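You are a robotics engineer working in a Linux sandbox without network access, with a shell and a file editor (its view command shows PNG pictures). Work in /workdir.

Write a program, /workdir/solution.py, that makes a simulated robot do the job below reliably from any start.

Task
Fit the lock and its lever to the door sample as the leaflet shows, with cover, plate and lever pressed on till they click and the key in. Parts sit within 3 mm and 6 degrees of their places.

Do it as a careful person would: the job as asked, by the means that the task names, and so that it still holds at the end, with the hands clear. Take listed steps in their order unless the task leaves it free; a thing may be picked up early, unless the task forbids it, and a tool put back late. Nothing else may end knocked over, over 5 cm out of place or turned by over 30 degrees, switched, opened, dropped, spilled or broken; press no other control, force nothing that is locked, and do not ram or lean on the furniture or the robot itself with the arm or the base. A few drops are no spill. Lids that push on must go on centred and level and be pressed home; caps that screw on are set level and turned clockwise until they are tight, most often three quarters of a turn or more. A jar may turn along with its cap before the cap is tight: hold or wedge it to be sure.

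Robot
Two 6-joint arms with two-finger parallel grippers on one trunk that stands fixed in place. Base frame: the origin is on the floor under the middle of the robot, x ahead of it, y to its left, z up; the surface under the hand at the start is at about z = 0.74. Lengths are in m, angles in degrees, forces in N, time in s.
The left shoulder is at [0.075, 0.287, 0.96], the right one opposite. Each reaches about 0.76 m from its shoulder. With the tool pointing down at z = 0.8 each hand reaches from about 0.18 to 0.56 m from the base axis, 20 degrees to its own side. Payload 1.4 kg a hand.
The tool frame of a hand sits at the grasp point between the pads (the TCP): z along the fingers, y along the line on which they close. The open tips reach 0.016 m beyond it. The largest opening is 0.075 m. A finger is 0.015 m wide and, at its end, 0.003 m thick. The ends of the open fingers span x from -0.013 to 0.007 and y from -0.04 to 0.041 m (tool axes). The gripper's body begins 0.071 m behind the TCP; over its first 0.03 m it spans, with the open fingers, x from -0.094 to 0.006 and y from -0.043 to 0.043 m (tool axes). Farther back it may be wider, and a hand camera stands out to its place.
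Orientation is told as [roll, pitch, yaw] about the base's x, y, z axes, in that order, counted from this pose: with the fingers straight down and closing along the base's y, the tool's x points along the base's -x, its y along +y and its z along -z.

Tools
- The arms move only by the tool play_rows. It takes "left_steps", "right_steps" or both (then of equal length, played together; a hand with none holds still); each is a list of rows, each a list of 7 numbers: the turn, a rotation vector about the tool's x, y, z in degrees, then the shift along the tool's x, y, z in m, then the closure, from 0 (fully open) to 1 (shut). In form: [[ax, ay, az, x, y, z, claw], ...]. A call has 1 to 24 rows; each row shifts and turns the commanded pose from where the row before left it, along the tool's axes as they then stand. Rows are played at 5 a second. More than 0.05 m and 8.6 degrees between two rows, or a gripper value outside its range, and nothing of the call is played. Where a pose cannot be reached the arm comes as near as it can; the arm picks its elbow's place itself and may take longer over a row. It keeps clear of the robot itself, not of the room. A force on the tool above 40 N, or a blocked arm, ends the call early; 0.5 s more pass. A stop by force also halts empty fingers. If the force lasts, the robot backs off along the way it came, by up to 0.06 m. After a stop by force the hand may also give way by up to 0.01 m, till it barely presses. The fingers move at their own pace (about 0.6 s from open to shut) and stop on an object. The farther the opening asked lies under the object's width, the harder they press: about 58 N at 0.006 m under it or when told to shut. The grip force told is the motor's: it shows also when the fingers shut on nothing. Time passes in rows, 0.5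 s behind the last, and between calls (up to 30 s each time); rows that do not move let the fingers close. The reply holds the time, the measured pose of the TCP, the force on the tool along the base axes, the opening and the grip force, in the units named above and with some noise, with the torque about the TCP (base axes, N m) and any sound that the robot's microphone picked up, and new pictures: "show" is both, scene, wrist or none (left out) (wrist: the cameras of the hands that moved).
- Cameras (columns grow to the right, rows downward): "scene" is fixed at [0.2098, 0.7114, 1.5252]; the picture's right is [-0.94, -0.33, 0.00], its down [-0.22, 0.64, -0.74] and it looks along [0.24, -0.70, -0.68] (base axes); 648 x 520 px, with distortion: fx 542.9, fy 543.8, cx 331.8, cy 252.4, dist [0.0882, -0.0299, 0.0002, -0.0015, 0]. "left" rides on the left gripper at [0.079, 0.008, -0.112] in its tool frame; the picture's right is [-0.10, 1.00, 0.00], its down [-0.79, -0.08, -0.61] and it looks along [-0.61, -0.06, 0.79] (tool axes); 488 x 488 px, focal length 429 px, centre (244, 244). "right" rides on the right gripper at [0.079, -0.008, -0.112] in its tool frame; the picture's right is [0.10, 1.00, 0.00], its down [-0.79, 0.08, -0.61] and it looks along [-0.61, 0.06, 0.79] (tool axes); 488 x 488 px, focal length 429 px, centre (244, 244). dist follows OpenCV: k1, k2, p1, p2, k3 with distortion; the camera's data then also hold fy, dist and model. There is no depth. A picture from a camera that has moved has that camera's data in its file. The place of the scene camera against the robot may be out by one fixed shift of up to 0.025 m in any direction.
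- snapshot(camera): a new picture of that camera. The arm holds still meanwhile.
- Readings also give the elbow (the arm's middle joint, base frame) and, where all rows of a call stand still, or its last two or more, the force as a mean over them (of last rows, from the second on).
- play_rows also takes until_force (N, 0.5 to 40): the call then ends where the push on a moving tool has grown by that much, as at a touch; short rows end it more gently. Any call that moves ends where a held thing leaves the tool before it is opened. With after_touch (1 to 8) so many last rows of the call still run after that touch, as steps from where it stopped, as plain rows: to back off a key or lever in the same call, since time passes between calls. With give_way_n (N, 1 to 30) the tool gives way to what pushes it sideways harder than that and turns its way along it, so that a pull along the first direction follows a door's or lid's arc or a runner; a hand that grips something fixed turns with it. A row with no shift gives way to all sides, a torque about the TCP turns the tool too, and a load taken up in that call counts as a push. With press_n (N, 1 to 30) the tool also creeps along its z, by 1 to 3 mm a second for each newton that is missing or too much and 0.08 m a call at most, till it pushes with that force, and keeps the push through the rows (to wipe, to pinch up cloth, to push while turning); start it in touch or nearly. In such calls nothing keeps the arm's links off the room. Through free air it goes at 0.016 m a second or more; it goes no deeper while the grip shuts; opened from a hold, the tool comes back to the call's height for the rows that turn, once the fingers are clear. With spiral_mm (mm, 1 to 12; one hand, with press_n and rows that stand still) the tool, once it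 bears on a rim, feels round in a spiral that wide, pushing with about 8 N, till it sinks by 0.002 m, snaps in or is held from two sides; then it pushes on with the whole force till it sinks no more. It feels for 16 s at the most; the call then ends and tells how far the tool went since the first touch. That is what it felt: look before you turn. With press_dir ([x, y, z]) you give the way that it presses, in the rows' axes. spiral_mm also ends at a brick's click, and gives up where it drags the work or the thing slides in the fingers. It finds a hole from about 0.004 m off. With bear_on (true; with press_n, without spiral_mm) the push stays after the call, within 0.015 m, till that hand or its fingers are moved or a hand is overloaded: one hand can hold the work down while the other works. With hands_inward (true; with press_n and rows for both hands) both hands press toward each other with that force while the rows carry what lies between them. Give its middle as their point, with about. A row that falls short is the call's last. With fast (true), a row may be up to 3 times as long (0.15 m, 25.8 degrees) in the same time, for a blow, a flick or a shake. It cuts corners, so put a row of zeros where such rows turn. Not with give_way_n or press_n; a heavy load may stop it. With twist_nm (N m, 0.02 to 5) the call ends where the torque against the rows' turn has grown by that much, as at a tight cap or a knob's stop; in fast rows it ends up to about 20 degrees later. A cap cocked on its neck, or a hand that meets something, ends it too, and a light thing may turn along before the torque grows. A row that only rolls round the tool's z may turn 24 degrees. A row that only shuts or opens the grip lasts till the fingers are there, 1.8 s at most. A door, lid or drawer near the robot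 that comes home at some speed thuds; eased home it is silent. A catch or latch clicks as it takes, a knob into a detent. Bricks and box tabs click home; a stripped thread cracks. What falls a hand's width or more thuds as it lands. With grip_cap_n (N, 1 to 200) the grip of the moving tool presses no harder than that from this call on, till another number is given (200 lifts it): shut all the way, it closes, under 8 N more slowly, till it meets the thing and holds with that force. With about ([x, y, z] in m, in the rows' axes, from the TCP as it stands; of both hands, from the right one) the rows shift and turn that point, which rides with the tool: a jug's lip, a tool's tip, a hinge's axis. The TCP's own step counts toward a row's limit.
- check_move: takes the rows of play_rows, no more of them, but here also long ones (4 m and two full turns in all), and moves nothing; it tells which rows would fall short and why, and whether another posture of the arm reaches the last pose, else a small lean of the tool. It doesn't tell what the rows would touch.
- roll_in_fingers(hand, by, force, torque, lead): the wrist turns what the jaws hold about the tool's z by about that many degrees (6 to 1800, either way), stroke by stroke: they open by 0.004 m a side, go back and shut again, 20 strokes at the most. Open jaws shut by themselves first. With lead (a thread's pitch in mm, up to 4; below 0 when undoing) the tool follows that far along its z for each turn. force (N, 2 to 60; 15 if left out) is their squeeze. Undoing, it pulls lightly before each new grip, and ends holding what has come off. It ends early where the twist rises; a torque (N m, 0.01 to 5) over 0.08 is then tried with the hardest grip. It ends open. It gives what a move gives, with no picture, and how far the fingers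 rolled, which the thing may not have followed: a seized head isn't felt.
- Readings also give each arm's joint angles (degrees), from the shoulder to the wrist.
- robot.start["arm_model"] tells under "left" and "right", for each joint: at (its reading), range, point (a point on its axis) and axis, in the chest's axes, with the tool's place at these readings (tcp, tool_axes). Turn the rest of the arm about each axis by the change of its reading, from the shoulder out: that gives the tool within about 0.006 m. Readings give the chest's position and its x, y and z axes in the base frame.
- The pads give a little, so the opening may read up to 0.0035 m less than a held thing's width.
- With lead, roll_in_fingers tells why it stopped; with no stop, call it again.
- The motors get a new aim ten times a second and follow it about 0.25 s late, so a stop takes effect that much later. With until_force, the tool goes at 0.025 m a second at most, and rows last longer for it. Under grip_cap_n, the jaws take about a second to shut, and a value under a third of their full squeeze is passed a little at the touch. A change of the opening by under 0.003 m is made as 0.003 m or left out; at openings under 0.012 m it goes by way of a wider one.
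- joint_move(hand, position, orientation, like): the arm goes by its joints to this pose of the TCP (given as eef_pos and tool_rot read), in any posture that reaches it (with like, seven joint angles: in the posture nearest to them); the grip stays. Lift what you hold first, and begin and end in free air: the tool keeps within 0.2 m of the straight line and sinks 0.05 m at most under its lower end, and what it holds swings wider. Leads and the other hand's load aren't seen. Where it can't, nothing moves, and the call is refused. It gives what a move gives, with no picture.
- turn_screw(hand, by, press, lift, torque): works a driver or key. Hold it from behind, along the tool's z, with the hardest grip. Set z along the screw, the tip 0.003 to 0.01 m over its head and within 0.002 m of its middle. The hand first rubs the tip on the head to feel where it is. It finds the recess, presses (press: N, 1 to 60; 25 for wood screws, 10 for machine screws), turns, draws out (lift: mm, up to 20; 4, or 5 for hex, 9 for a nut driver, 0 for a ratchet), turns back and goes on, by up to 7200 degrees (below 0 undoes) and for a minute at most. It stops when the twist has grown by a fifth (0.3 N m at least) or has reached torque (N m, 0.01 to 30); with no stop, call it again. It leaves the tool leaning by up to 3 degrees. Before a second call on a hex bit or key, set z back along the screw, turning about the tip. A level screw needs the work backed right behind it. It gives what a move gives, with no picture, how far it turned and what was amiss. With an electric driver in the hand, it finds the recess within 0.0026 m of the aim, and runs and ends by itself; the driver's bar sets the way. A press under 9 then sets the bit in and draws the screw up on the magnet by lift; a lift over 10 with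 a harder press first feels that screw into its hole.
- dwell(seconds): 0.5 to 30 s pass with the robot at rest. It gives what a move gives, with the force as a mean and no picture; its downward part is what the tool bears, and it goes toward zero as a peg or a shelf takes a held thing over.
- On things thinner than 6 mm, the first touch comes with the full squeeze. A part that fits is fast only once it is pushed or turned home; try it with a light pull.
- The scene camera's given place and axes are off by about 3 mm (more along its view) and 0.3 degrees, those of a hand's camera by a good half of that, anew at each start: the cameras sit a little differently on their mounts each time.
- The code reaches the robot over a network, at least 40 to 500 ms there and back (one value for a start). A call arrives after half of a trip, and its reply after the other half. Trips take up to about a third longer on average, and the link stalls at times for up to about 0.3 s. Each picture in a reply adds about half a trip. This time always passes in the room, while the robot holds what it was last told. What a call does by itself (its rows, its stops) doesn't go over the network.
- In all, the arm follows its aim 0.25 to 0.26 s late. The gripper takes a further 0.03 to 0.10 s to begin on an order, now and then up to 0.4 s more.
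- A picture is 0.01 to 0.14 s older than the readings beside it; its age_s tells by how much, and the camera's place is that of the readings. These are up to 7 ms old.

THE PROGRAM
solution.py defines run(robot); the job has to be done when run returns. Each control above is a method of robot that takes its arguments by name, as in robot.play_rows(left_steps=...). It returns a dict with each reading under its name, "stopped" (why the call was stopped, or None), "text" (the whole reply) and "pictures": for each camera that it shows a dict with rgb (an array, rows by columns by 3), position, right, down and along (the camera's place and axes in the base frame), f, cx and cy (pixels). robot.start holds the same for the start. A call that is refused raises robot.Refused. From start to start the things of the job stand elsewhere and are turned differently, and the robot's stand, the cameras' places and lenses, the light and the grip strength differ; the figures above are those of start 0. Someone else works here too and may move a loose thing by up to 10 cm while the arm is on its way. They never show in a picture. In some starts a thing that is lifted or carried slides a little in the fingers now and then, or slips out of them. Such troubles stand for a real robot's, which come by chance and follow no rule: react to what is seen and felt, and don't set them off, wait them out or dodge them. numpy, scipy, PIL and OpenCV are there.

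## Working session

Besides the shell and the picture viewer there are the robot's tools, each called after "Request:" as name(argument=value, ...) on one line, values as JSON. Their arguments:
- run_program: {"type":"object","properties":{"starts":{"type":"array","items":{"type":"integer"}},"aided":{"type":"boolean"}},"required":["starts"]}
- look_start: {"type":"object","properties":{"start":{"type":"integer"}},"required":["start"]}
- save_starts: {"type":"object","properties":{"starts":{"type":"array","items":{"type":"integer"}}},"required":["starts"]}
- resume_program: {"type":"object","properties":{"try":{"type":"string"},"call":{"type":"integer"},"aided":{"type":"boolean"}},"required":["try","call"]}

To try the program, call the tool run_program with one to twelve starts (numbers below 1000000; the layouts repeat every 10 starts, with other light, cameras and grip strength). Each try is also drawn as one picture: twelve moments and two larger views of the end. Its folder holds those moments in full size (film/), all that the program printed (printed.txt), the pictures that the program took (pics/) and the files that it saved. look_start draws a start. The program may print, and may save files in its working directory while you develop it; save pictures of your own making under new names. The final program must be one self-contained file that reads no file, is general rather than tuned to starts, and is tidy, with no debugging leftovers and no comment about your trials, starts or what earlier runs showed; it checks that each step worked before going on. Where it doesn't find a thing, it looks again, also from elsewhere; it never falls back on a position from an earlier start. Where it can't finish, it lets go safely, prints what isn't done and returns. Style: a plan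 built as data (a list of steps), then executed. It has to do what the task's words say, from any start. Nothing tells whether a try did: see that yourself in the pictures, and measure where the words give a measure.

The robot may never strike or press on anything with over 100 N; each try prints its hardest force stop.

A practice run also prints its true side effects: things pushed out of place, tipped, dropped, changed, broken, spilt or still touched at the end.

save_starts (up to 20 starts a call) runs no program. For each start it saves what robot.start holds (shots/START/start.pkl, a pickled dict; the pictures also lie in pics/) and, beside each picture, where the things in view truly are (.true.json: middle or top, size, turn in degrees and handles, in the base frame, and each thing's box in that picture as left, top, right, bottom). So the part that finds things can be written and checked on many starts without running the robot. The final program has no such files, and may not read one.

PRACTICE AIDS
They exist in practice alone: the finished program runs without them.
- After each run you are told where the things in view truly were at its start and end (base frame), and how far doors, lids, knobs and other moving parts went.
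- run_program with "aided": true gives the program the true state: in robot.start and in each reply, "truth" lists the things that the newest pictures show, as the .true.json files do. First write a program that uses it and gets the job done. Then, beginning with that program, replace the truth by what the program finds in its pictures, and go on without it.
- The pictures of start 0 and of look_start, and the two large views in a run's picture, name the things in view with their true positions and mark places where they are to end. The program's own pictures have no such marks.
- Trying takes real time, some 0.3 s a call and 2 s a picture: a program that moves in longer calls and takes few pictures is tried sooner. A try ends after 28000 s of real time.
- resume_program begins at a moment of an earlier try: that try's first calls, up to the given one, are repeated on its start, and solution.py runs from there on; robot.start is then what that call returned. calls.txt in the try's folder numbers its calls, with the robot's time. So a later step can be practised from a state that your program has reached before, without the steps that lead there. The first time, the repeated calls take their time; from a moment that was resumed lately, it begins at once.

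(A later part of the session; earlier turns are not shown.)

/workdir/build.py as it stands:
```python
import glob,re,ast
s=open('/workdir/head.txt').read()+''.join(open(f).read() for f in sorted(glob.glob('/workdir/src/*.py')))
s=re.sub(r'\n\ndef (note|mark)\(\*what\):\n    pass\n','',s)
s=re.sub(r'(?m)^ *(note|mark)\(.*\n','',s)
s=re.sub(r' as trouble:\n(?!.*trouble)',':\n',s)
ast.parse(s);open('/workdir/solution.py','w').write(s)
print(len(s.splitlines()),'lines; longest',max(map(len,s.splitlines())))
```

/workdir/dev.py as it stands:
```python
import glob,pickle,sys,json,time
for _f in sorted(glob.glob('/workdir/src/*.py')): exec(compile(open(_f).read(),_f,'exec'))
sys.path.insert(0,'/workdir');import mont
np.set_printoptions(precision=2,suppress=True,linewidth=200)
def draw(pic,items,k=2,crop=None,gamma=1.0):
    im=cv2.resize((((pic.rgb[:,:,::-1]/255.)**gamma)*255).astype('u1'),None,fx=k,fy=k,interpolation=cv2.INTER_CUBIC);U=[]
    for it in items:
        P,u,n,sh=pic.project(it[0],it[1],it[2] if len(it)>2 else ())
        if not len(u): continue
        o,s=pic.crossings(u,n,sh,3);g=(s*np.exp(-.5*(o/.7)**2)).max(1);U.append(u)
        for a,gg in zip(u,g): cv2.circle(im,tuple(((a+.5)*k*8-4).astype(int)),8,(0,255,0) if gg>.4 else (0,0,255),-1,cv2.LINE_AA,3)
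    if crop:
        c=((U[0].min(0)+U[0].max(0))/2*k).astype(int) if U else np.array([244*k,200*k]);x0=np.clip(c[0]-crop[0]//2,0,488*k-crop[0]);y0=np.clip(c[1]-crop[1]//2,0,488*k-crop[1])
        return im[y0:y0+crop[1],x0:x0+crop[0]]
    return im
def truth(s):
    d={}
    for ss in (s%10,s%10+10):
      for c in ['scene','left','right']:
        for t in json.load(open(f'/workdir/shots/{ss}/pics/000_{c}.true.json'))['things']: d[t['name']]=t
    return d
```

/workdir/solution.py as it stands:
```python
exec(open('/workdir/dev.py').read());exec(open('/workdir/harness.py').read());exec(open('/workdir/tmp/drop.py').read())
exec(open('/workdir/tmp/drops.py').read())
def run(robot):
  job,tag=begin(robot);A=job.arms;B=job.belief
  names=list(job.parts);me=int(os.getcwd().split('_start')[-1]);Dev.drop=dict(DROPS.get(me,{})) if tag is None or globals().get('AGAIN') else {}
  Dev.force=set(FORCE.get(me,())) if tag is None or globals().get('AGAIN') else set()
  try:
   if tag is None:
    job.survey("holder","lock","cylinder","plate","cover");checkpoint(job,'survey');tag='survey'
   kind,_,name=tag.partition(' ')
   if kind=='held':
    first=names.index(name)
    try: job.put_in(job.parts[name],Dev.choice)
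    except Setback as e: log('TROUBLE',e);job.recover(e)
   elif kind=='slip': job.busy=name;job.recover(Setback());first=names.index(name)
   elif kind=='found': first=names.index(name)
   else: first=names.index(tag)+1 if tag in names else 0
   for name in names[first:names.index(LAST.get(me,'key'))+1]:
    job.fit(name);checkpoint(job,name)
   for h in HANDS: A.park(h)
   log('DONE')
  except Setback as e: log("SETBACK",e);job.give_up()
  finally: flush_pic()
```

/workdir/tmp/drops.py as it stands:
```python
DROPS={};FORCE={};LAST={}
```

```bash
cd /workdir && cp -r src tmp/src_ctx16 && python build.py && python -c "import solution; print('ok')" && grep -n "open(\|import " solution.py | head -30 && sed -n 1,330p solution.py
```

```text
2894 lines; longest 130
ok
7:from contextlib import suppress
8:from copy import copy
9:from functools import lru_cache
10:from itertools import combinations, islice, product
12:import numpy as np
13:import cv2
14:from scipy.spatial import ConvexHull
15:from scipy.spatial.transform import Rotation
"""Fits a mortise lock, its cylinder, spindle, rose, cover, keyhole plate, lever and key to a door sample.

The things are found by drawing their shapes onto the hand cameras' pictures. A Kalman filter keeps
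their poses together with the arms' errors. The steps of the job are listed in PLAN at the end.
"""

from contextlib import suppress
from copy import copy
from functools import lru_cache
from itertools import combinations, islice, product

import numpy as np
import cv2
from scipy.spatial import ConvexHull
from scipy.spatial.transform import Rotation

MM = 0.001
X, Y, Z = np.eye(3)


# ---------------------------------------------------------------- poses

def unit(v):
    v = np.asarray(v, float)
    return v / np.linalg.norm(v, axis=-1, keepdims=True)


def rot(vector):
    """The rotation matrix of a rotation vector in radians."""
    return cv2.Rodrigues(np.asarray(vector, float))[0]


def turn(axis, degrees):
    return rot(np.asarray(axis, float) * np.radians(degrees))


def rotvec(matrix):
    return Rotation.from_matrix(matrix[:3, :3]).as_rotvec()


def pose(place=(0, 0, 0), axes=None):
    result = np.eye(4)
    result[:3, 3] = place
    if axes is not None:
        result[:3, :3] = axes
    return result


def flat(x, y, z, yaw):
    return pose((x, y, z), turn(Z, yaw))


def lying_on(down):
    """The least turn that brings a direction to point down."""
    return Rotation.align_vectors([-Z], [down])[0]


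def inv(a):
    return pose(-a[:3, :3].T @ a[:3, 3], a[:3, :3].T)


def carry(a, points):
    return np.asarray(points, float) @ a[:3, :3].T + a[:3, 3]


def nudge(six):
    """The pose of a small shift (first three) and turn (last three)."""
    return pose(six[:3], rot(six[3:6]))


def six_of(a):
    return np.r_[a[:3, 3], rotvec(a)]


def yaw_of(a):
    return np.degrees(np.arctan2(a[1, 0] - a[0, 1], a[0, 0] + a[1, 1]))


def tilt_of(a):
    return np.degrees(np.arccos(np.clip(a[2, 2], -1, 1)))


def wrap(degrees, period=360.0):
    return (degrees + period / 2) % period - period / 2


def shifted(a, by):
    return pose(a[:3, 3] + by, a[:3, :3])


def about(point, axes):
    """The pose that turns round a point given in millimetres."""
    return pose((np.eye(3) - axes) @ point * MM, axes)


def apart(a, b):
    """The distance and the angle in degrees between two poses."""
    return np.linalg.norm(a[:3, 3] - b[:3, 3]), np.degrees(np.linalg.norm(rotvec(inv(a) @ b)))


# ---------------------------------------------------------------- shapes

def spaced(points, count):
    """So many of the points, chosen far from each other."""
    chosen, room = [], np.linalg.norm(points - points.mean(0), axis=1) + 1
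    for _ in range(count):
        chosen.append(points[room.argmax()])
        room = np.minimum(room, np.linalg.norm(points - chosen[-1], axis=1))
    return np.array(chosen)


class Shape:
    """A rigid thing as sampled edges, round tubes and convex solids. It is built in millimetres.

    An edge sample holds its place, its direction, the normals of the two faces that meet there,
    a shade (1 where the inner side of a hole's rim is to be the darker one) and its rounding.
    """

    def __init__(self):
        self.edges = np.zeros((0, 14))
        self.rounding, self.hollow = 0.0, False
        self.tubes = np.zeros((0, 7))
        self.solids = []
        self.cloud = np.zeros((0, 3))

    def samples(self, places, directions, first, second, shade=0):
        count = len(places)
        columns = [np.broadcast_to(v, (count, 3)) for v in (np.asarray(places) * MM, directions, first, second)]
        self.edges = np.vstack([self.edges, np.hstack(columns + [np.tile((shade, self.rounding * MM), (count, 1))])])

    def line(self, a, b, first, second=None, step=3.0, shade=0):
        a, b = np.array(a, float), np.array(b, float)
        count = max(2, int(np.linalg.norm(b - a) / step + 0.37))
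        share = (np.arange(count) + 0.75) / (count + 0.5)
        self.samples(a + share[:, None] * (b - a), unit(b - a), first, first if second is None else second, shade)

    def arc(self, centre, radius, face, wall=False, span=(0, 360), step=2.0, shade=0):
        """A circle in a face that looks along x or z."""
        count = max(10, int(np.radians(span[1] - span[0]) * radius / step + 0.37))
        angles = np.radians(span[0] + (np.arange(count)[:, None] + 0.5) / count * (span[1] - span[0]))
        out = np.cos(angles) * np.cross(Y, np.abs(face)) + np.sin(angles) * Y
        self.samples(centre + radius * out, np.cross(face, out), face, out if wall else face, shade)

    def rim(self, points, face, step=3.0, shade=0, closed=True):
        """The rim of a hole or mark in a face, counter-clockwise as seen from outside."""
        for a, b in list(zip(points, points[1:] + points[:1]))[:None if closed else -1]:
            self.line(a, b, face, step=step, shade=shade)

    def square(self, centre, half, face=Z):
        """The rim of a square hole in a face that looks along z."""
        corners = [np.add(centre, (half * x, half * y, 0)) for x, y in ((-1, -1), (1, -1), (1, 1), (-1, 1))]
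        self.rim(corners[::int(face[2])], face, 2, shade=1)

    def keyhole(self, centre, radius, half_width, length, face=Z):
        """The rim of a cylinder's profile: a round end at the centre and a blade toward -y."""
        half = np.arcsin(half_width / radius)
        root = -radius * np.cos(half)
        self.arc(centre, radius, face, span=(np.degrees(half) - 90, 270 - np.degrees(half)), step=1.5, shade=1)
        outline = [(-half_width, root, 0), (-half_width, -length, 0), (half_width, -length, 0), (half_width, root, 0)]
        self.rim([np.add(centre, p) for p in outline[::int(face[2])]], face, 1.5, shade=1, closed=False)

    def solid(self, points):
        points = np.array(points, float) * MM
        hull = ConvexHull(points)
        self.solids.append(hull.equations[np.unique(hull.equations.round(6), axis=0, return_index=True)[1]])
        ends = points[hull.simplices], points[np.roll(hull.simplices, 1, axis=1)]
        cloud = np.linspace(*ends, 2 + int(np.ptp(points, axis=0).max() / 0.005)).reshape(-1, 3)
        cells = np.unique(np.round(cloud / 0.006).astype(int) @ (1, 1000, 1000000), return_index=True)[1]
        self.cloud = np.vstack([self.cloud, points, cloud[cells]])
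        self.low, self.high = self.cloud.min(0), self.cloud.max(0)
        self.middle, self.radius = (self.low + self.high) / 2, np.linalg.norm(self.high - self.low) / 2

    def block(self, low, high):
        self.solid([(x, y, z) for x in (low[0], high[0]) for y in (low[1], high[1]) for z in (low[2], high[2])])

    def box(self, low, high, step=3.0, without=()):
        """A box with its edges, but for those that border on the faces named, as '-z'."""
        ends = np.array([low, high], float)
        for k in range(3):
            i, j = (k + 1) % 3, (k + 2) % 3
            for u in (0, 1):
                for v in (0, 1):
                    if "-+"[u] + "xyz"[i] in without or "-+"[v] + "xyz"[j] in without:
                        continue
                    a, b = ends.copy()
                    a[i] = b[i] = ends[u, i]
                    a[j] = b[j] = ends[v, j]
                    self.line(a, b, np.eye(3)[i] * (2 * u - 1), np.eye(3)[j] * (2 * v - 1), step)
        self.block(low, high)

    def prism(self, corners, length, step):
        """An open run of corners, counter-clockwise round the vector `length`, drawn out along it."""
        corners, axis = np.array(corners, float), unit(length)
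        normals = list(unit(np.cross(np.diff(corners, axis=0), axis)))
        for a, b, normal in zip(corners, corners[1:], normals):
            self.line(a, b, -axis, normal, 1.5)
            self.line(a + length, b + length, axis, normal, 1.5)
        for corner, first, second in zip(corners, normals[:1] + normals, normals + normals[-1:]):
            self.line(corner, corner + length, first, second, step)
        self.solid(np.vstack([corners, corners + length]))

    def rod(self, a, b, radius, step=2.0, outline=True):
        a, b = np.array(a, float), np.array(b, float)
        axis = unit(b - a)
        u = unit(np.cross(axis, Y if abs(axis[1]) < 0.9 else X))
        angles = np.arange(20)[:, None] * np.pi / 10
        ring = radius * (np.cos(angles) * u + np.sin(angles) * np.cross(axis, u))
        self.solid(np.vstack([a + ring, b + ring]))
        if outline:
            self.outline(a, b, radius, step)

    def outline(self, a, b, radius, step):
        count = max(3, int(np.linalg.norm(b - a) / step + 0.37))
        share = (np.arange(count)[:, None] + 0.75) / (count + 0.5)
        self.tube(a + share * (b - a), np.tile(unit(b - a), (count, 1)), radius)

    def tube(self, middles, axes, radius):
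        self.tubes = np.vstack([self.tubes, np.c_[middles * MM, axes, np.full(len(middles), radius * MM)]])

    def disc(self, radius, height, rounding=0.0, step=2.5):
        """A disc that hangs below the origin, with a rounded upper edge."""
        self.rounding = rounding
        self.arc((0, 0, 0), radius, Z, wall=True, step=step)
        self.rounding = 0.0
        self.arc((0, 0, -height), radius, -Z, wall=True, step=step)
        self.rod((0, 0, -height), (0, 0, -rounding), radius)

    def cup(self, radius, height, wall):
        """A disc that is open below."""
        self.disc(radius, height, 1.0)
        self.arc((0, 0, -height), radius - wall, -Z, step=2.5)
        self.hollow = True

    def core(self, count):
        """So many points a little way in from the shape's outlines."""
        places, _, first, second = self.edges[:, :12].reshape(-1, 4, 3).transpose(1, 0, 2)
        points = np.vstack([(places - 0.002 * (first + second))[(first * second).sum(1) < 0.9], self.tubes[:, :3]])
        return spaced(points, count)

    def unshaded(self):
        """A copy whose holes may look light or dark."""
        other = copy(self)
        other.edges = self.edges * (np.arange(14) != 12)
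        return other

    def seen_from(self, eye):
        """Places, directions and shades of the edges and outlines that face the eye; fewer where they run toward it."""
        places, directions, first, second = self.edges[:, :12].reshape(-1, 4, 3).transpose(1, 0, 2)
        sight = unit(eye - places)
        a, b = (sight * first).sum(1)[:, None], (sight * second).sum(1)[:, None]
        normals = np.where(a * b < 0, np.abs(b) * first + np.abs(a) * second, first + 0.35 * second)
        sharp = (first * second).sum(1, keepdims=True) > 0.5
        places = places + np.where(sharp, 0, self.edges[:, 13:] * (unit(normals) - first - second))
        parts = [np.c_[places, directions, self.edges[:, 12]][np.maximum(a, b)[:, 0] > 0.03]]
        middles, axes, radii = np.split(self.tubes, (3, 6), axis=1)
        across = np.cross(np.cross(axes, eye - middles), axes)
        ratio = np.minimum(radii / np.linalg.norm(across, axis=1, keepdims=True), 1)
        for side in (-1, 1):
            out = ratio * unit(across) + side * np.sqrt(1 - ratio ** 2) * np.cross(axes, unit(across))
            parts.append(np.c_[middles + radii * out, axes, 0 * radii][ratio[:, 0] < 0.9])
        found = np.vstack(parts)
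        sideways = np.linalg.norm(np.cross(found[:, 3:6], unit(eye - found[:, :3])), axis=1)
        return found[np.arange(len(found)) * 0.618 % 1 < 2.5 * sideways]

    def hides(self, points, eye, grow=-0.15 * MM):
        """Which of the points lie behind or in this shape, as seen from the eye."""
        hidden = np.zeros(len(points), bool)
        for planes in self.solids:
            at_point = points @ planes[:, :3].T + planes[:, 3] - grow
            at_eye = planes[:, :3] @ eye + planes[:, 3] - grow
            with np.errstate(divide="ignore", invalid="ignore"):
                share = at_point / (at_point - at_eye)
            enters = np.where((at_point > 0) & (at_eye <= 0), share, 0).max(1)
            leaves = np.where((at_point <= 0) & (at_eye > 0), share, 1).min(1)
            hidden |= ~((at_point > 0) & (at_eye > 0)).any(1) & (enters < leaves)
        return hidden

    def distances(self, points):
        return np.min([(points @ planes[:, :3].T + planes[:, 3]).max(1) for planes in self.solids], 0)

    def distance(self, points, limit):
        """How far the nearest of the points is from this shape, or the limit if that is less."""
        near = points[((points > self.low - limit) & (points < self.high + limit)).all(1)]
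        return min(limit, self.distances(near).min()) if len(near) else limit


def gap(first, first_place, second, second_place, limit=0.03):
    """The room between two shapes, up to a limit; below 0 where they overlap."""
    between = inv(first_place) @ second_place
    if np.linalg.norm(carry(between, second.middle) - first.middle) > first.radius + second.radius + limit:
        return limit
    room = first.distance(carry(between, second.cloud), limit)
    return min(room, second.distance(carry(inv(between), first.cloud), limit))


# ---------------------------------------------------------------- the things of the job
# All share the axes of the door sample: x into the door from its edge, y from the keyhole
# toward the spindle, z up.

def door_shape():
    """Origin: the middle of the spindle hole in the upper face."""
    s = Shape()
    s.rounding = 0.8
    s.box((-55.05, -170, -39.8), (95, 110, -0.1), step=6)
    s.arc((0, 0, 0), 7.55, Z, shade=1, step=1.5)
    for x in (-19, 19):
        s.arc((x, 0, 0), 3.4, Z, shade=1, step=1.5)
    s.keyhole((0, -72, 0), 8.9, 5.5, 25.05)
    s.rim([(-55, 88.3, -30.3), (-55, -148.2, -30.3), (-55, -148.2, -9.6), (-55, 88.3, -9.6)], -X, 6)
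    return s


def stand_shape():
    """The blocks and the base plate under the door sample, in the door's frame."""
    s = Shape()
    s.block((-60, -192, -66), (99, 133, -58))
    s.block((-55, -169, -58), (94, 110, -40))
    return s


def rest_shape():
    """The lock's rest, in the frame of the lock that lies on it."""
    s = Shape()
    s.box((-47, -120.5, -31), (25, 60.5, -24), step=5)
    for y in (-105.5, -37, 33):
        s.box((-45, y - 8, -24), (22.5, y + 8, -7.4), step=4, without=("-z",))
    return s


def mortise_shape():
```

Request:
run_program(starts=[138,139,140,141,142,143,144,145,146,147,148,149])

```text
start 138: the program ran to its end; ended at 659 s after 327 calls; force stops 0; side effects: none; picture: runs/075_start138/film.png
truly, at the start (base frame, m): mortise lock middle [0.615, 0.307, 0.771], turned -64.0 degrees; lock cylinder middle [0.403, -0.001, 0.774], turned -40.0 degrees; square spindle middle [0.406, -0.216, 0.791], turned -98.0 degrees; handle rose middle [0.473, -0.24, 0.769], turned -98.0 degrees; rose cover middle [0.469, 0.435, 0.745], turned 52.0 degrees; keyhole plate middle [0.403, 0.069, 0.744], turned -110.0 degrees; door lever middle [0.503, -0.366, 0.798], turned -98.0 degrees; fittings holder middle [0.435, -0.296, 0.768], turned -98.0 degrees
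truly, at the end (base frame, m): mortise lock middle [0.559, -0.005, 0.786], turned -90.0 degrees; lock cylinder middle [0.58, -0.055, 0.786], turned -90.0 degrees; square spindle middle [0.58, 0.025, 0.798], turned -180.0 degrees; door key middle [0.58, -0.047, 0.822], turned -90.0 degrees; rose cover middle [0.58, 0.025, 0.812], turned -24.0 degrees; keyhole plate middle [0.58, -0.055, 0.812], turned -90.0 degrees; door lever middle [0.636, 0.025, 0.846], turned -90.0 degrees; fittings holder middle [0.435, -0.295, 0.768], turned -98.0 degrees; drain grate middle [0.481, 0.535, 0.76], turned -90.0 degrees; grate rest middle [0.481, 0.535, 0.749], turned -90.0 degrees
The lock and its lever are fitted and the key is in.

start 139: the program ran to its end; ended at 517 s after 288 calls; force stops 0; side effects: none; picture: runs/075_start139/film.png
truly, at the start (base frame, m): mortise lock middle [0.617, 0.296, 0.771], turned -73.0 degrees; lock cylinder middle [0.466, -0.273, 0.774], turned 47.0 degrees; square spindle middle [0.42, -0.342, 0.791], turned -94.0 degrees; handle rose middle [0.489, -0.362, 0.769], turned -94.0 degrees; door key middle [0.411, -0.476, 0.772], turned -94.0 degrees; rose cover middle [0.346, 0.144, 0.745], turned -120.0 degrees; keyhole plate middle [0.362, 0.005, 0.744], turned -51.0 degrees; door lever middle [0.527, -0.485, 0.798], turned -94.0 degrees; fittings holder middle [0.455, -0.419, 0.768], turned -94.0 degrees
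truly, at the end (base frame, m): mortise lock middle [0.509, -0.055, 0.786], turned -90.0 degrees; lock cylinder middle [0.529, -0.105, 0.786], turned -90.0 degrees; door key middle [0.529, -0.098, 0.822], turned -90.0 degrees; rose cover middle [0.53, -0.025, 0.812], turned -166.0 degrees; keyhole plate middle [0.53, -0.105, 0.812], turned -90.0 degrees; door lever middle [0.586, -0.025, 0.846], turned -90.0 degrees; fittings holder middle [0.455, -0.42, 0.768], turned -94.0 degrees; drain grate middle [0.431, 0.485, 0.76], turned -90.0 degrees; grate rest middle [0.431, 0.485, 0.749], turned -90.0 degrees; dip tube middle [0.535, 0.482, 0.761], turned -90.0 degrees
The lock and its lever are fitted and the key is in.

start 140: the program ran to its end; ended at 598 s after 293 calls; force stops 0; side effects: none; picture: runs/075_start140/film.png
truly, at the start (base frame, m): mortise lock middle [0.563, 0.301, 0.771], turned -96.0 degrees; lock cylinder middle [0.273, -0.304, 0.774], turned 177.0 degrees; square spindle middle [0.561, -0.259, 0.791], turned -92.0 degrees; handle rose middle [0.631, -0.276, 0.769], turned -92.0 degrees; door key middle [0.558, -0.394, 0.772], turned -92.0 degrees; rose cover middle [0.426, 0.177, 0.745], turned -34.0 degrees; keyhole plate middle [0.38, 0.016, 0.744], turned 170.0 degrees; door lever middle [0.675, -0.398, 0.798], turned -92.0 degrees
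truly, at the end (base frame, m): mortise lock middle [0.509, -0.055, 0.786], turned -90.0 degrees; lock cylinder middle [0.53, -0.105, 0.786], turned -90.0 degrees; square spindle middle [0.53, -0.025, 0.798], turned -90.0 degrees; door key middle [0.53, -0.097, 0.822], turned -90.0 degrees; rose cover middle [0.53, -0.025, 0.812], turned -82.0 degrees; keyhole plate middle [0.53, -0.105, 0.812], turned -90.0 degrees; door lever middle [0.586, -0.025, 0.846], turned -90.0 degrees; drain grate middle [0.431, 0.485, 0.76], turned -90.0 degrees; grate rest middle [0.431, 0.485, 0.749], turned -90.0 degrees; dip tube middle [0.535, 0.482, 0.761], turned -90.0 degrees; lock rest middle [0.577, 0.3, 0.752], turned -95.0 degrees
The lock and its lever are fitted and the key is in.

start 141: the program ran to its end; ended at 129 s after 30 calls; force stops 0; side effects: none; picture: runs/075_start141/film.png
truly, at the start (base frame, m): mortise lock middle [0.623, 0.281, 0.771], turned -62.0 degrees; lock cylinder middle [0.251, -0.301, 0.774], turned -180.0 degrees; square spindle middle [0.43, -0.368, 0.791], turned -65.0 degrees; handle rose middle [0.5, -0.352, 0.769], turned -65.0 degrees; door key middle [0.487, -0.49, 0.772], turned -65.0 degrees; rose cover middle [0.338, -0.006, 0.745], turned 15.0 degrees; keyhole plate middle [0.376, 0.243, 0.744], turned 157.0 degrees; door lever middle [0.593, -0.441, 0.798], turned -65.0 degrees; fittings holder middle [0.498, -0.419, 0.768], turned -65.0 degrees
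truly, at the end (base frame, m): mortise lock middle [0.623, 0.281, 0.771], turned -62.0 degrees; lock cylinder middle [0.251, -0.301, 0.774], turned -180.0 degrees; square spindle middle [0.43, -0.368, 0.791], turned -65.0 degrees; handle rose middle [0.5, -0.352, 0.769], turned -65.0 degrees; door key middle [0.487, -0.49, 0.772], turned -65.0 degrees; rose cover middle [0.338, -0.006, 0.745], turned 15.0 degrees; keyhole plate middle [0.376, 0.243, 0.744], turned 157.0 degrees; door lever middle [0.593, -0.441, 0.798], turned -65.0 degrees; drain grate middle [0.431, 0.485, 0.76], turned -90.0 degrees; grate rest middle [0.431, 0.485, 0.749], turned -90.0 degrees; dip tube middle [0.535, 0.482, 0.761], turned -90.0 degrees
Stopped: the right hand cannot reach where it is needed.
Not done: survey holder lock cylinder plate cover; fit lock; fit cylinder; fit spindle; fit rose; fit cover; fit plate; fit lever; fit key; withdraw.
Also: the right hand cannot reach where it is needed.

start 142: the program ran to its end; ended at 739 s after 335 calls; force stops 0; side effects: none; picture: runs/075_start142/film.png
truly, at the start (base frame, m): mortise lock middle [0.456, 0.195, 0.771], turned -84.0 degrees; lock cylinder middle [0.672, -0.51, 0.774], turned 144.0 degrees; handle rose middle [0.45, -0.374, 0.769], turned -72.0 degrees; door key middle [0.421, -0.51, 0.772], turned -72.0 degrees; rose cover middle [0.571, 0.201, 0.745], turned -119.0 degrees; keyhole plate middle [0.354, -0.073, 0.744], turned 92.0 degrees; door lever middle [0.532, -0.473, 0.798], turned -72.0 degrees; lock rest middle [0.466, 0.196, 0.752], turned -84.0 degrees; fittings holder middle [0.44, -0.44, 0.768], turned -72.0 degrees
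truly, at the end (base frame, m): mortise lock middle [0.509, -0.105, 0.786], turned -90.0 degrees; lock cylinder middle [0.53, -0.155, 0.786], turned -90.0 degrees; square spindle middle [0.53, -0.075, 0.798], turned -90.0 degrees; handle rose middle [0.53, -0.075, 0.806], turned -90.0 degrees; door key middle [0.53, -0.147, 0.822], turned -90.0 degrees; rose cover middle [0.53, -0.075, 0.812], turned -149.0 degrees; keyhole plate middle [0.53, -0.155, 0.812], turned -91.0 degrees; door lever middle [0.586, -0.076, 0.846], turned -91.0 degrees; drain grate middle [0.431, 0.435, 0.76], turned -90.0 degrees; grate rest middle [0.431, 0.435, 0.749], turned -90.0 degrees; fittings holder middle [0.44, -0.44, 0.768], turned -72.0 degrees; drain frame middle [0.435, 0.565, 0.76], turned -90.0 degrees; lock rest middle [0.466, 0.196, 0.752], turned -84.0 degrees; dip tube middle [0.535, 0.432, 0.761], turned -90.0 degrees; trap cup middle [0.542, 0.515, 0.772], turned -90.0 degrees
The lock and its lever are fitted and the key is in.

start 143: the program ran to its end; ended at 505 s after 290 calls; force stops 0; side effects: none; picture: runs/075_start143/film.png
truly, at the start (base frame, m): mortise lock middle [0.61, 0.215, 0.771], turned -94.0 degrees; lock cylinder middle [0.596, -0.238, 0.774], turned -128.0 degrees; square spindle middle [0.437, -0.283, 0.791], turned -88.0 degrees; handle rose middle [0.507, -0.295, 0.769], turned -88.0 degrees; door key middle [0.441, -0.418, 0.772], turned -88.0 degrees; rose cover middle [0.458, 0.278, 0.745], turned 146.0 degrees; keyhole plate middle [0.344, -0.101, 0.744], turned -118.0 degrees; door lever middle [0.558, -0.414, 0.798], turned -88.0 degrees; fittings holder middle [0.479, -0.356, 0.768], turned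 -88.0 degrees; lock rest middle [0.62, 0.215, 0.752], turned -94.0 degrees
truly, at the end (base frame, m): mortise lock middle [0.51, -0.055, 0.786], turned -90.0 degrees; lock cylinder middle [0.53, -0.105, 0.786], turned -90.0 degrees; square spindle middle [0.53, -0.025, 0.798], turned -90.0 degrees; door key middle [0.53, -0.097, 0.822], turned -90.0 degrees; rose cover middle [0.53, -0.025, 0.812], turned 73.0 degrees; keyhole plate middle [0.53, -0.105, 0.812], turned -90.0 degrees; door lever middle [0.586, -0.025, 0.846], turned -91.0 degrees; fittings holder middle [0.479, -0.356, 0.768], turned -88.0 degrees
The lock and its lever are fitted and the key is in.

start 144: the program ran to its end; ended at 507 s after 300 calls; force stops 0; side effects: none; picture: runs/075_start144/film.png
truly, at the start (base frame, m): mortise lock middle [0.532, 0.235, 0.771], turned -80.0 degrees; lock cylinder middle [0.661, -0.349, 0.774], turned -145.0 degrees; square spindle middle [0.398, -0.302, 0.791], turned -100.0 degrees; handle rose middle [0.464, -0.329, 0.769], turned -100.0 degrees; door key middle [0.375, -0.436, 0.772], turned -100.0 degrees; rose cover middle [0.4, 0.372, 0.745], turned -54.0 degrees; keyhole plate middle [0.396, 0.229, 0.744], turned -138.0 degrees; door lever middle [0.49, -0.455, 0.798], turned -100.0 degrees; fittings holder middle [0.425, -0.383, 0.768], turned -100.0 degrees; lock rest middle [0.542, 0.236, 0.752], turned -80.0 degrees
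truly, at the end (base frame, m): mortise lock middle [0.559, -0.055, 0.786], turned -90.0 degrees; lock cylinder middle [0.58, -0.105, 0.786], turned -90.0 degrees; door key middle [0.58, -0.098, 0.822], turned -90.0 degrees; rose cover middle [0.58, -0.025, 0.812], turned -160.0 degrees; keyhole plate middle [0.58, -0.105, 0.812], turned -90.0 degrees; door lever middle [0.636, -0.025, 0.846], turned -90.0 degrees; fittings holder middle [0.425, -0.383, 0.768], turned -100.0 degrees; drain grate middle [0.481, 0.485, 0.76], turned -90.0 degrees; grate rest middle [0.481, 0.485, 0.749], turned -90.0 degrees; lock rest middle [0.545, 0.237, 0.752], turned -80.0 degrees; drain frame middle [0.485, 0.615, 0.76], turned -90.0 degrees; dip tube middle [0.585, 0.482, 0.761], turned -90.0 degrees
The lock and its lever are fitted and the key is in.

start 145: the program ran to its end; ended at 553 s after 309 calls; force stops 0; side effects: none; picture: runs/075_start145/film.png
truly, at the start (base frame, m): mortise lock middle [0.653, 0.222, 0.771], turned -105.0 degrees; lock cylinder middle [0.393, -0.405, 0.774], turned 8.0 degrees; square spindle middle [0.496, -0.378, 0.791], turned -69.0 degrees; handle rose middle [0.567, -0.366, 0.769], turned -69.0 degrees; door key middle [0.545, -0.504, 0.772], turned -69.0 degrees; rose cover middle [0.465, 0.17, 0.745], turned -71.0 degrees; keyhole plate middle [0.365, 0.09, 0.744], turned -72.0 degrees; door lever middle [0.654, -0.461, 0.798], turned -69.0 degrees; fittings holder middle [0.561, -0.433, 0.768], turned -69.0 degrees
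truly, at the end (base frame, m): mortise lock middle [0.509, -0.055, 0.786], turned -90.0 degrees; lock cylinder middle [0.53, -0.106, 0.786], turned -90.0 degrees; square spindle middle [0.53, -0.025, 0.798], turned -90.0 degrees; door key middle [0.53, -0.097, 0.822], turned -91.0 degrees; rose cover middle [0.53, -0.025, 0.812], turned -99.0 degrees; keyhole plate middle [0.53, -0.105, 0.812], turned -90.0 degrees; door lever middle [0.586, -0.025, 0.846], turned -90.0 degrees; drain grate middle [0.431, 0.485, 0.76], turned -90.0 degrees; grate rest middle [0.431, 0.485, 0.749], turned -90.0 degrees; dip tube middle [0.535, 0.482, 0.761], turned -90.0 degrees; drain frame middle [0.435, 0.615, 0.76], turned -90.0 degrees; fittings holder middle [0.561, -0.433, 0.768], turned -69.0 degrees; trap cup middle [0.542, 0.565, 0.772], turned -90.0 degrees
The lock and its lever are fitted and the key is in.

start 146: the program ran to its end; ended at 496 s after 130 calls; force stops 0; side effects: none; picture: runs/075_start146/film.png
truly, at the start (base frame, m): mortise lock middle [0.589, 0.288, 0.771], turned -108.0 degrees; lock cylinder middle [0.559, -0.255, 0.774], turned 136.0 degrees; square spindle middle [0.29, -0.372, 0.791], turned -62.0 degrees; handle rose middle [0.359, -0.352, 0.769], turned -62.0 degrees; door key middle [0.354, -0.491, 0.772], turned -62.0 degrees; rose cover middle [0.39, 0.169, 0.745], turned -144.0 degrees; keyhole plate middle [0.293, -0.012, 0.744], turned -53.0 degrees; door lever middle [0.457, -0.436, 0.798], turned -62.0 degrees; fittings holder middle [0.361, -0.419, 0.768], turned -62.0 degrees
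truly, at the end (base frame, m): mortise lock middle [0.426, -0.054, 0.749], turned -84.0 degrees; lock cylinder middle [0.559, -0.255, 0.774], turned 136.0 degrees; square spindle middle [0.29, -0.372, 0.791], turned -62.0 degrees; handle rose middle [0.359, -0.352, 0.769], turned -62.0 degrees; door key middle [0.354, -0.491, 0.772], turned -62.0 degrees; rose cover middle [0.39, 0.169, 0.745], turned -144.0 degrees; keyhole plate middle [0.293, -0.012, 0.744], turned -53.0 degrees; door lever middle [0.457, -0.436, 0.798], turned -62.0 degrees; fittings holder middle [0.361, -0.419, 0.768], turned -62.0 degrees; drain grate middle [0.431, 0.485, 0.76], turned -90.0 degrees; grate rest middle [0.431, 0.485, 0.749], turned -90.0 degrees; dip tube middle [0.535, 0.482, 0.761], turned -90.0 degrees; drain frame middle [0.435, 0.615, 0.76], turned -90.0 degrees
Stopped: the lock is lost.
Not done: fit lock; fit cylinder; fit spindle; fit rose; fit cover; fit plate; fit lever; fit key; withdraw.

start 147: the program ran to its end; ended at 540 s after 309 calls; force stops 0; side effects: none; picture: runs/075_start147/film.png
truly, at the start (base frame, m): mortise lock middle [0.597, 0.229, 0.771], turned -115.0 degrees; lock cylinder middle [0.347, -0.343, 0.774], turned -41.0 degrees; square spindle middle [0.46, -0.303, 0.791], turned -93.0 degrees; handle rose middle [0.529, -0.322, 0.769], turned -93.0 degrees; door key middle [0.453, -0.438, 0.772], turned -93.0 degrees; rose cover middle [0.411, -0.081, 0.745], turned 86.0 degrees; keyhole plate middle [0.449, 0.173, 0.744], turned -23.0 degrees; door lever middle [0.57, -0.444, 0.798], turned -93.0 degrees; fittings holder middle [0.496, -0.38, 0.768], turned -93.0 degrees; lock rest middle [0.605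, 0.225, 0.752], turned -115.0 degrees; drain grate middle [0.431, 0.435, 0.76], turned -90.0 degrees; grate rest middle [0.431, 0.435, 0.749], turned -90.0 degrees
truly, at the end (base frame, m): mortise lock middle [0.509, -0.105, 0.786], turned -90.0 degrees; lock cylinder middle [0.53, -0.156, 0.786], turned -90.0 degrees; door key middle [0.53, -0.147, 0.822], turned -90.0 degrees; rose cover middle [0.53, -0.075, 0.812], turned 86.0 degrees; keyhole plate middle [0.53, -0.155, 0.812], turned -90.0 degrees; door lever middle [0.586, -0.076, 0.846], turned -91.0 degrees; drain grate middle [0.431, 0.435, 0.76], turned -90.0 degrees; grate rest middle [0.431, 0.435, 0.749], turned -90.0 degrees; fittings holder middle [0.496, -0.38, 0.768], turned -93.0 degrees; drain frame middle [0.435, 0.565, 0.76], turned -90.0 degrees; dip tube middle [0.535, 0.432, 0.761], turned -90.0 degrees; trap cup middle [0.542, 0.515, 0.772], turned -90.0 degrees
The lock and its lever are fitted and the key is in.

start 148: the program ran to its end; ended at 744 s after 377 calls; force stops 0; side effects: none; picture: runs/075_start148/film.png
truly, at the start (base frame, m): mortise lock middle [0.615, 0.307, 0.771], turned -64.0 degrees; lock cylinder middle [0.403, -0.002, 0.774], turned -40.0 degrees; square spindle middle [0.405, -0.216, 0.791], turned -98.0 degrees; handle rose middle [0.473, -0.24, 0.769], turned -98.0 degrees; door key middle [0.387, -0.35, 0.772], turned -98.0 degrees; rose cover middle [0.47, 0.435, 0.745], turned 52.0 degrees; keyhole plate middle [0.403, 0.068, 0.744], turned -110.0 degrees; door lever middle [0.503, -0.366, 0.798], turned -98.0 degrees; fittings holder middle [0.435, -0.296, 0.768], turned -98.0 degrees; lock rest middle [0.624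, 0.311, 0.752], turned -64.0 degrees
truly, at the end (base frame, m): mortise lock middle [0.56, -0.005, 0.786], turned -90.0 degrees; lock cylinder middle [0.58, -0.055, 0.786], turned -90.0 degrees; door key middle [0.58, -0.047, 0.822], turned -90.0 degrees; rose cover middle [0.58, 0.025, 0.812], turned 15.0 degrees; keyhole plate middle [0.58, -0.055, 0.812], turned -90.0 degrees; door lever middle [0.636, 0.025, 0.846], turned -90.0 degrees; fittings holder middle [0.435, -0.296, 0.768], turned -98.0 degrees; drain grate middle [0.481, 0.535, 0.76], turned -90.0 degrees; grate rest middle [0.481, 0.535, 0.749], turned -90.0 degrees
The lock and its lever are fitted and the key is in.

start 149: the program ran to its end; ended at 564 s after 295 calls; force stops 0; side effects: none; picture: runs/075_start149/film.png
truly, at the start (base frame, m): mortise lock middle [0.617, 0.296, 0.771], turned -73.0 degrees; lock cylinder middle [0.466, -0.273, 0.774], turned 47.0 degrees; square spindle middle [0.42, -0.342, 0.791], turned -94.0 degrees; handle rose middle [0.489, -0.361, 0.769], turned -94.0 degrees; door key middle [0.411, -0.476, 0.772], turned -94.0 degrees; rose cover middle [0.346, 0.144, 0.745], turned -120.0 degrees; keyhole plate middle [0.362, 0.005, 0.744], turned -51.0 degrees; door lever middle [0.527, -0.484, 0.798], turned -94.0 degrees; fittings holder middle [0.455, -0.419, 0.768], turned -94.0 degrees
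truly, at the end (base frame, m): mortise lock middle [0.509, -0.055, 0.786], turned -90.0 degrees; lock cylinder middle [0.53, -0.105, 0.786], turned -90.0 degrees; square spindle middle [0.53, -0.025, 0.798], turned -90.0 degrees; door key middle [0.53, -0.097, 0.822], turned -90.0 degrees; rose cover middle [0.53, -0.025, 0.812], turned -167.0 degrees; keyhole plate middle [0.53, -0.105, 0.812], turned -90.0 degrees; door lever middle [0.586, -0.025, 0.846], turned -91.0 degrees; fittings holder middle [0.455, -0.419, 0.768], turned -94.0 degrees; drain grate middle [0.431, 0.485, 0.76], turned -90.0 degrees; grate rest middle [0.431, 0.485, 0.749], turned -90.0 degrees; drain frame middle [0.435, 0.615, 0.76], turned -90.0 degrees; dip tube middle [0.535, 0.482, 0.761], turned -90.0 degrees
The lock and its lever are fitted and the key is in.
```

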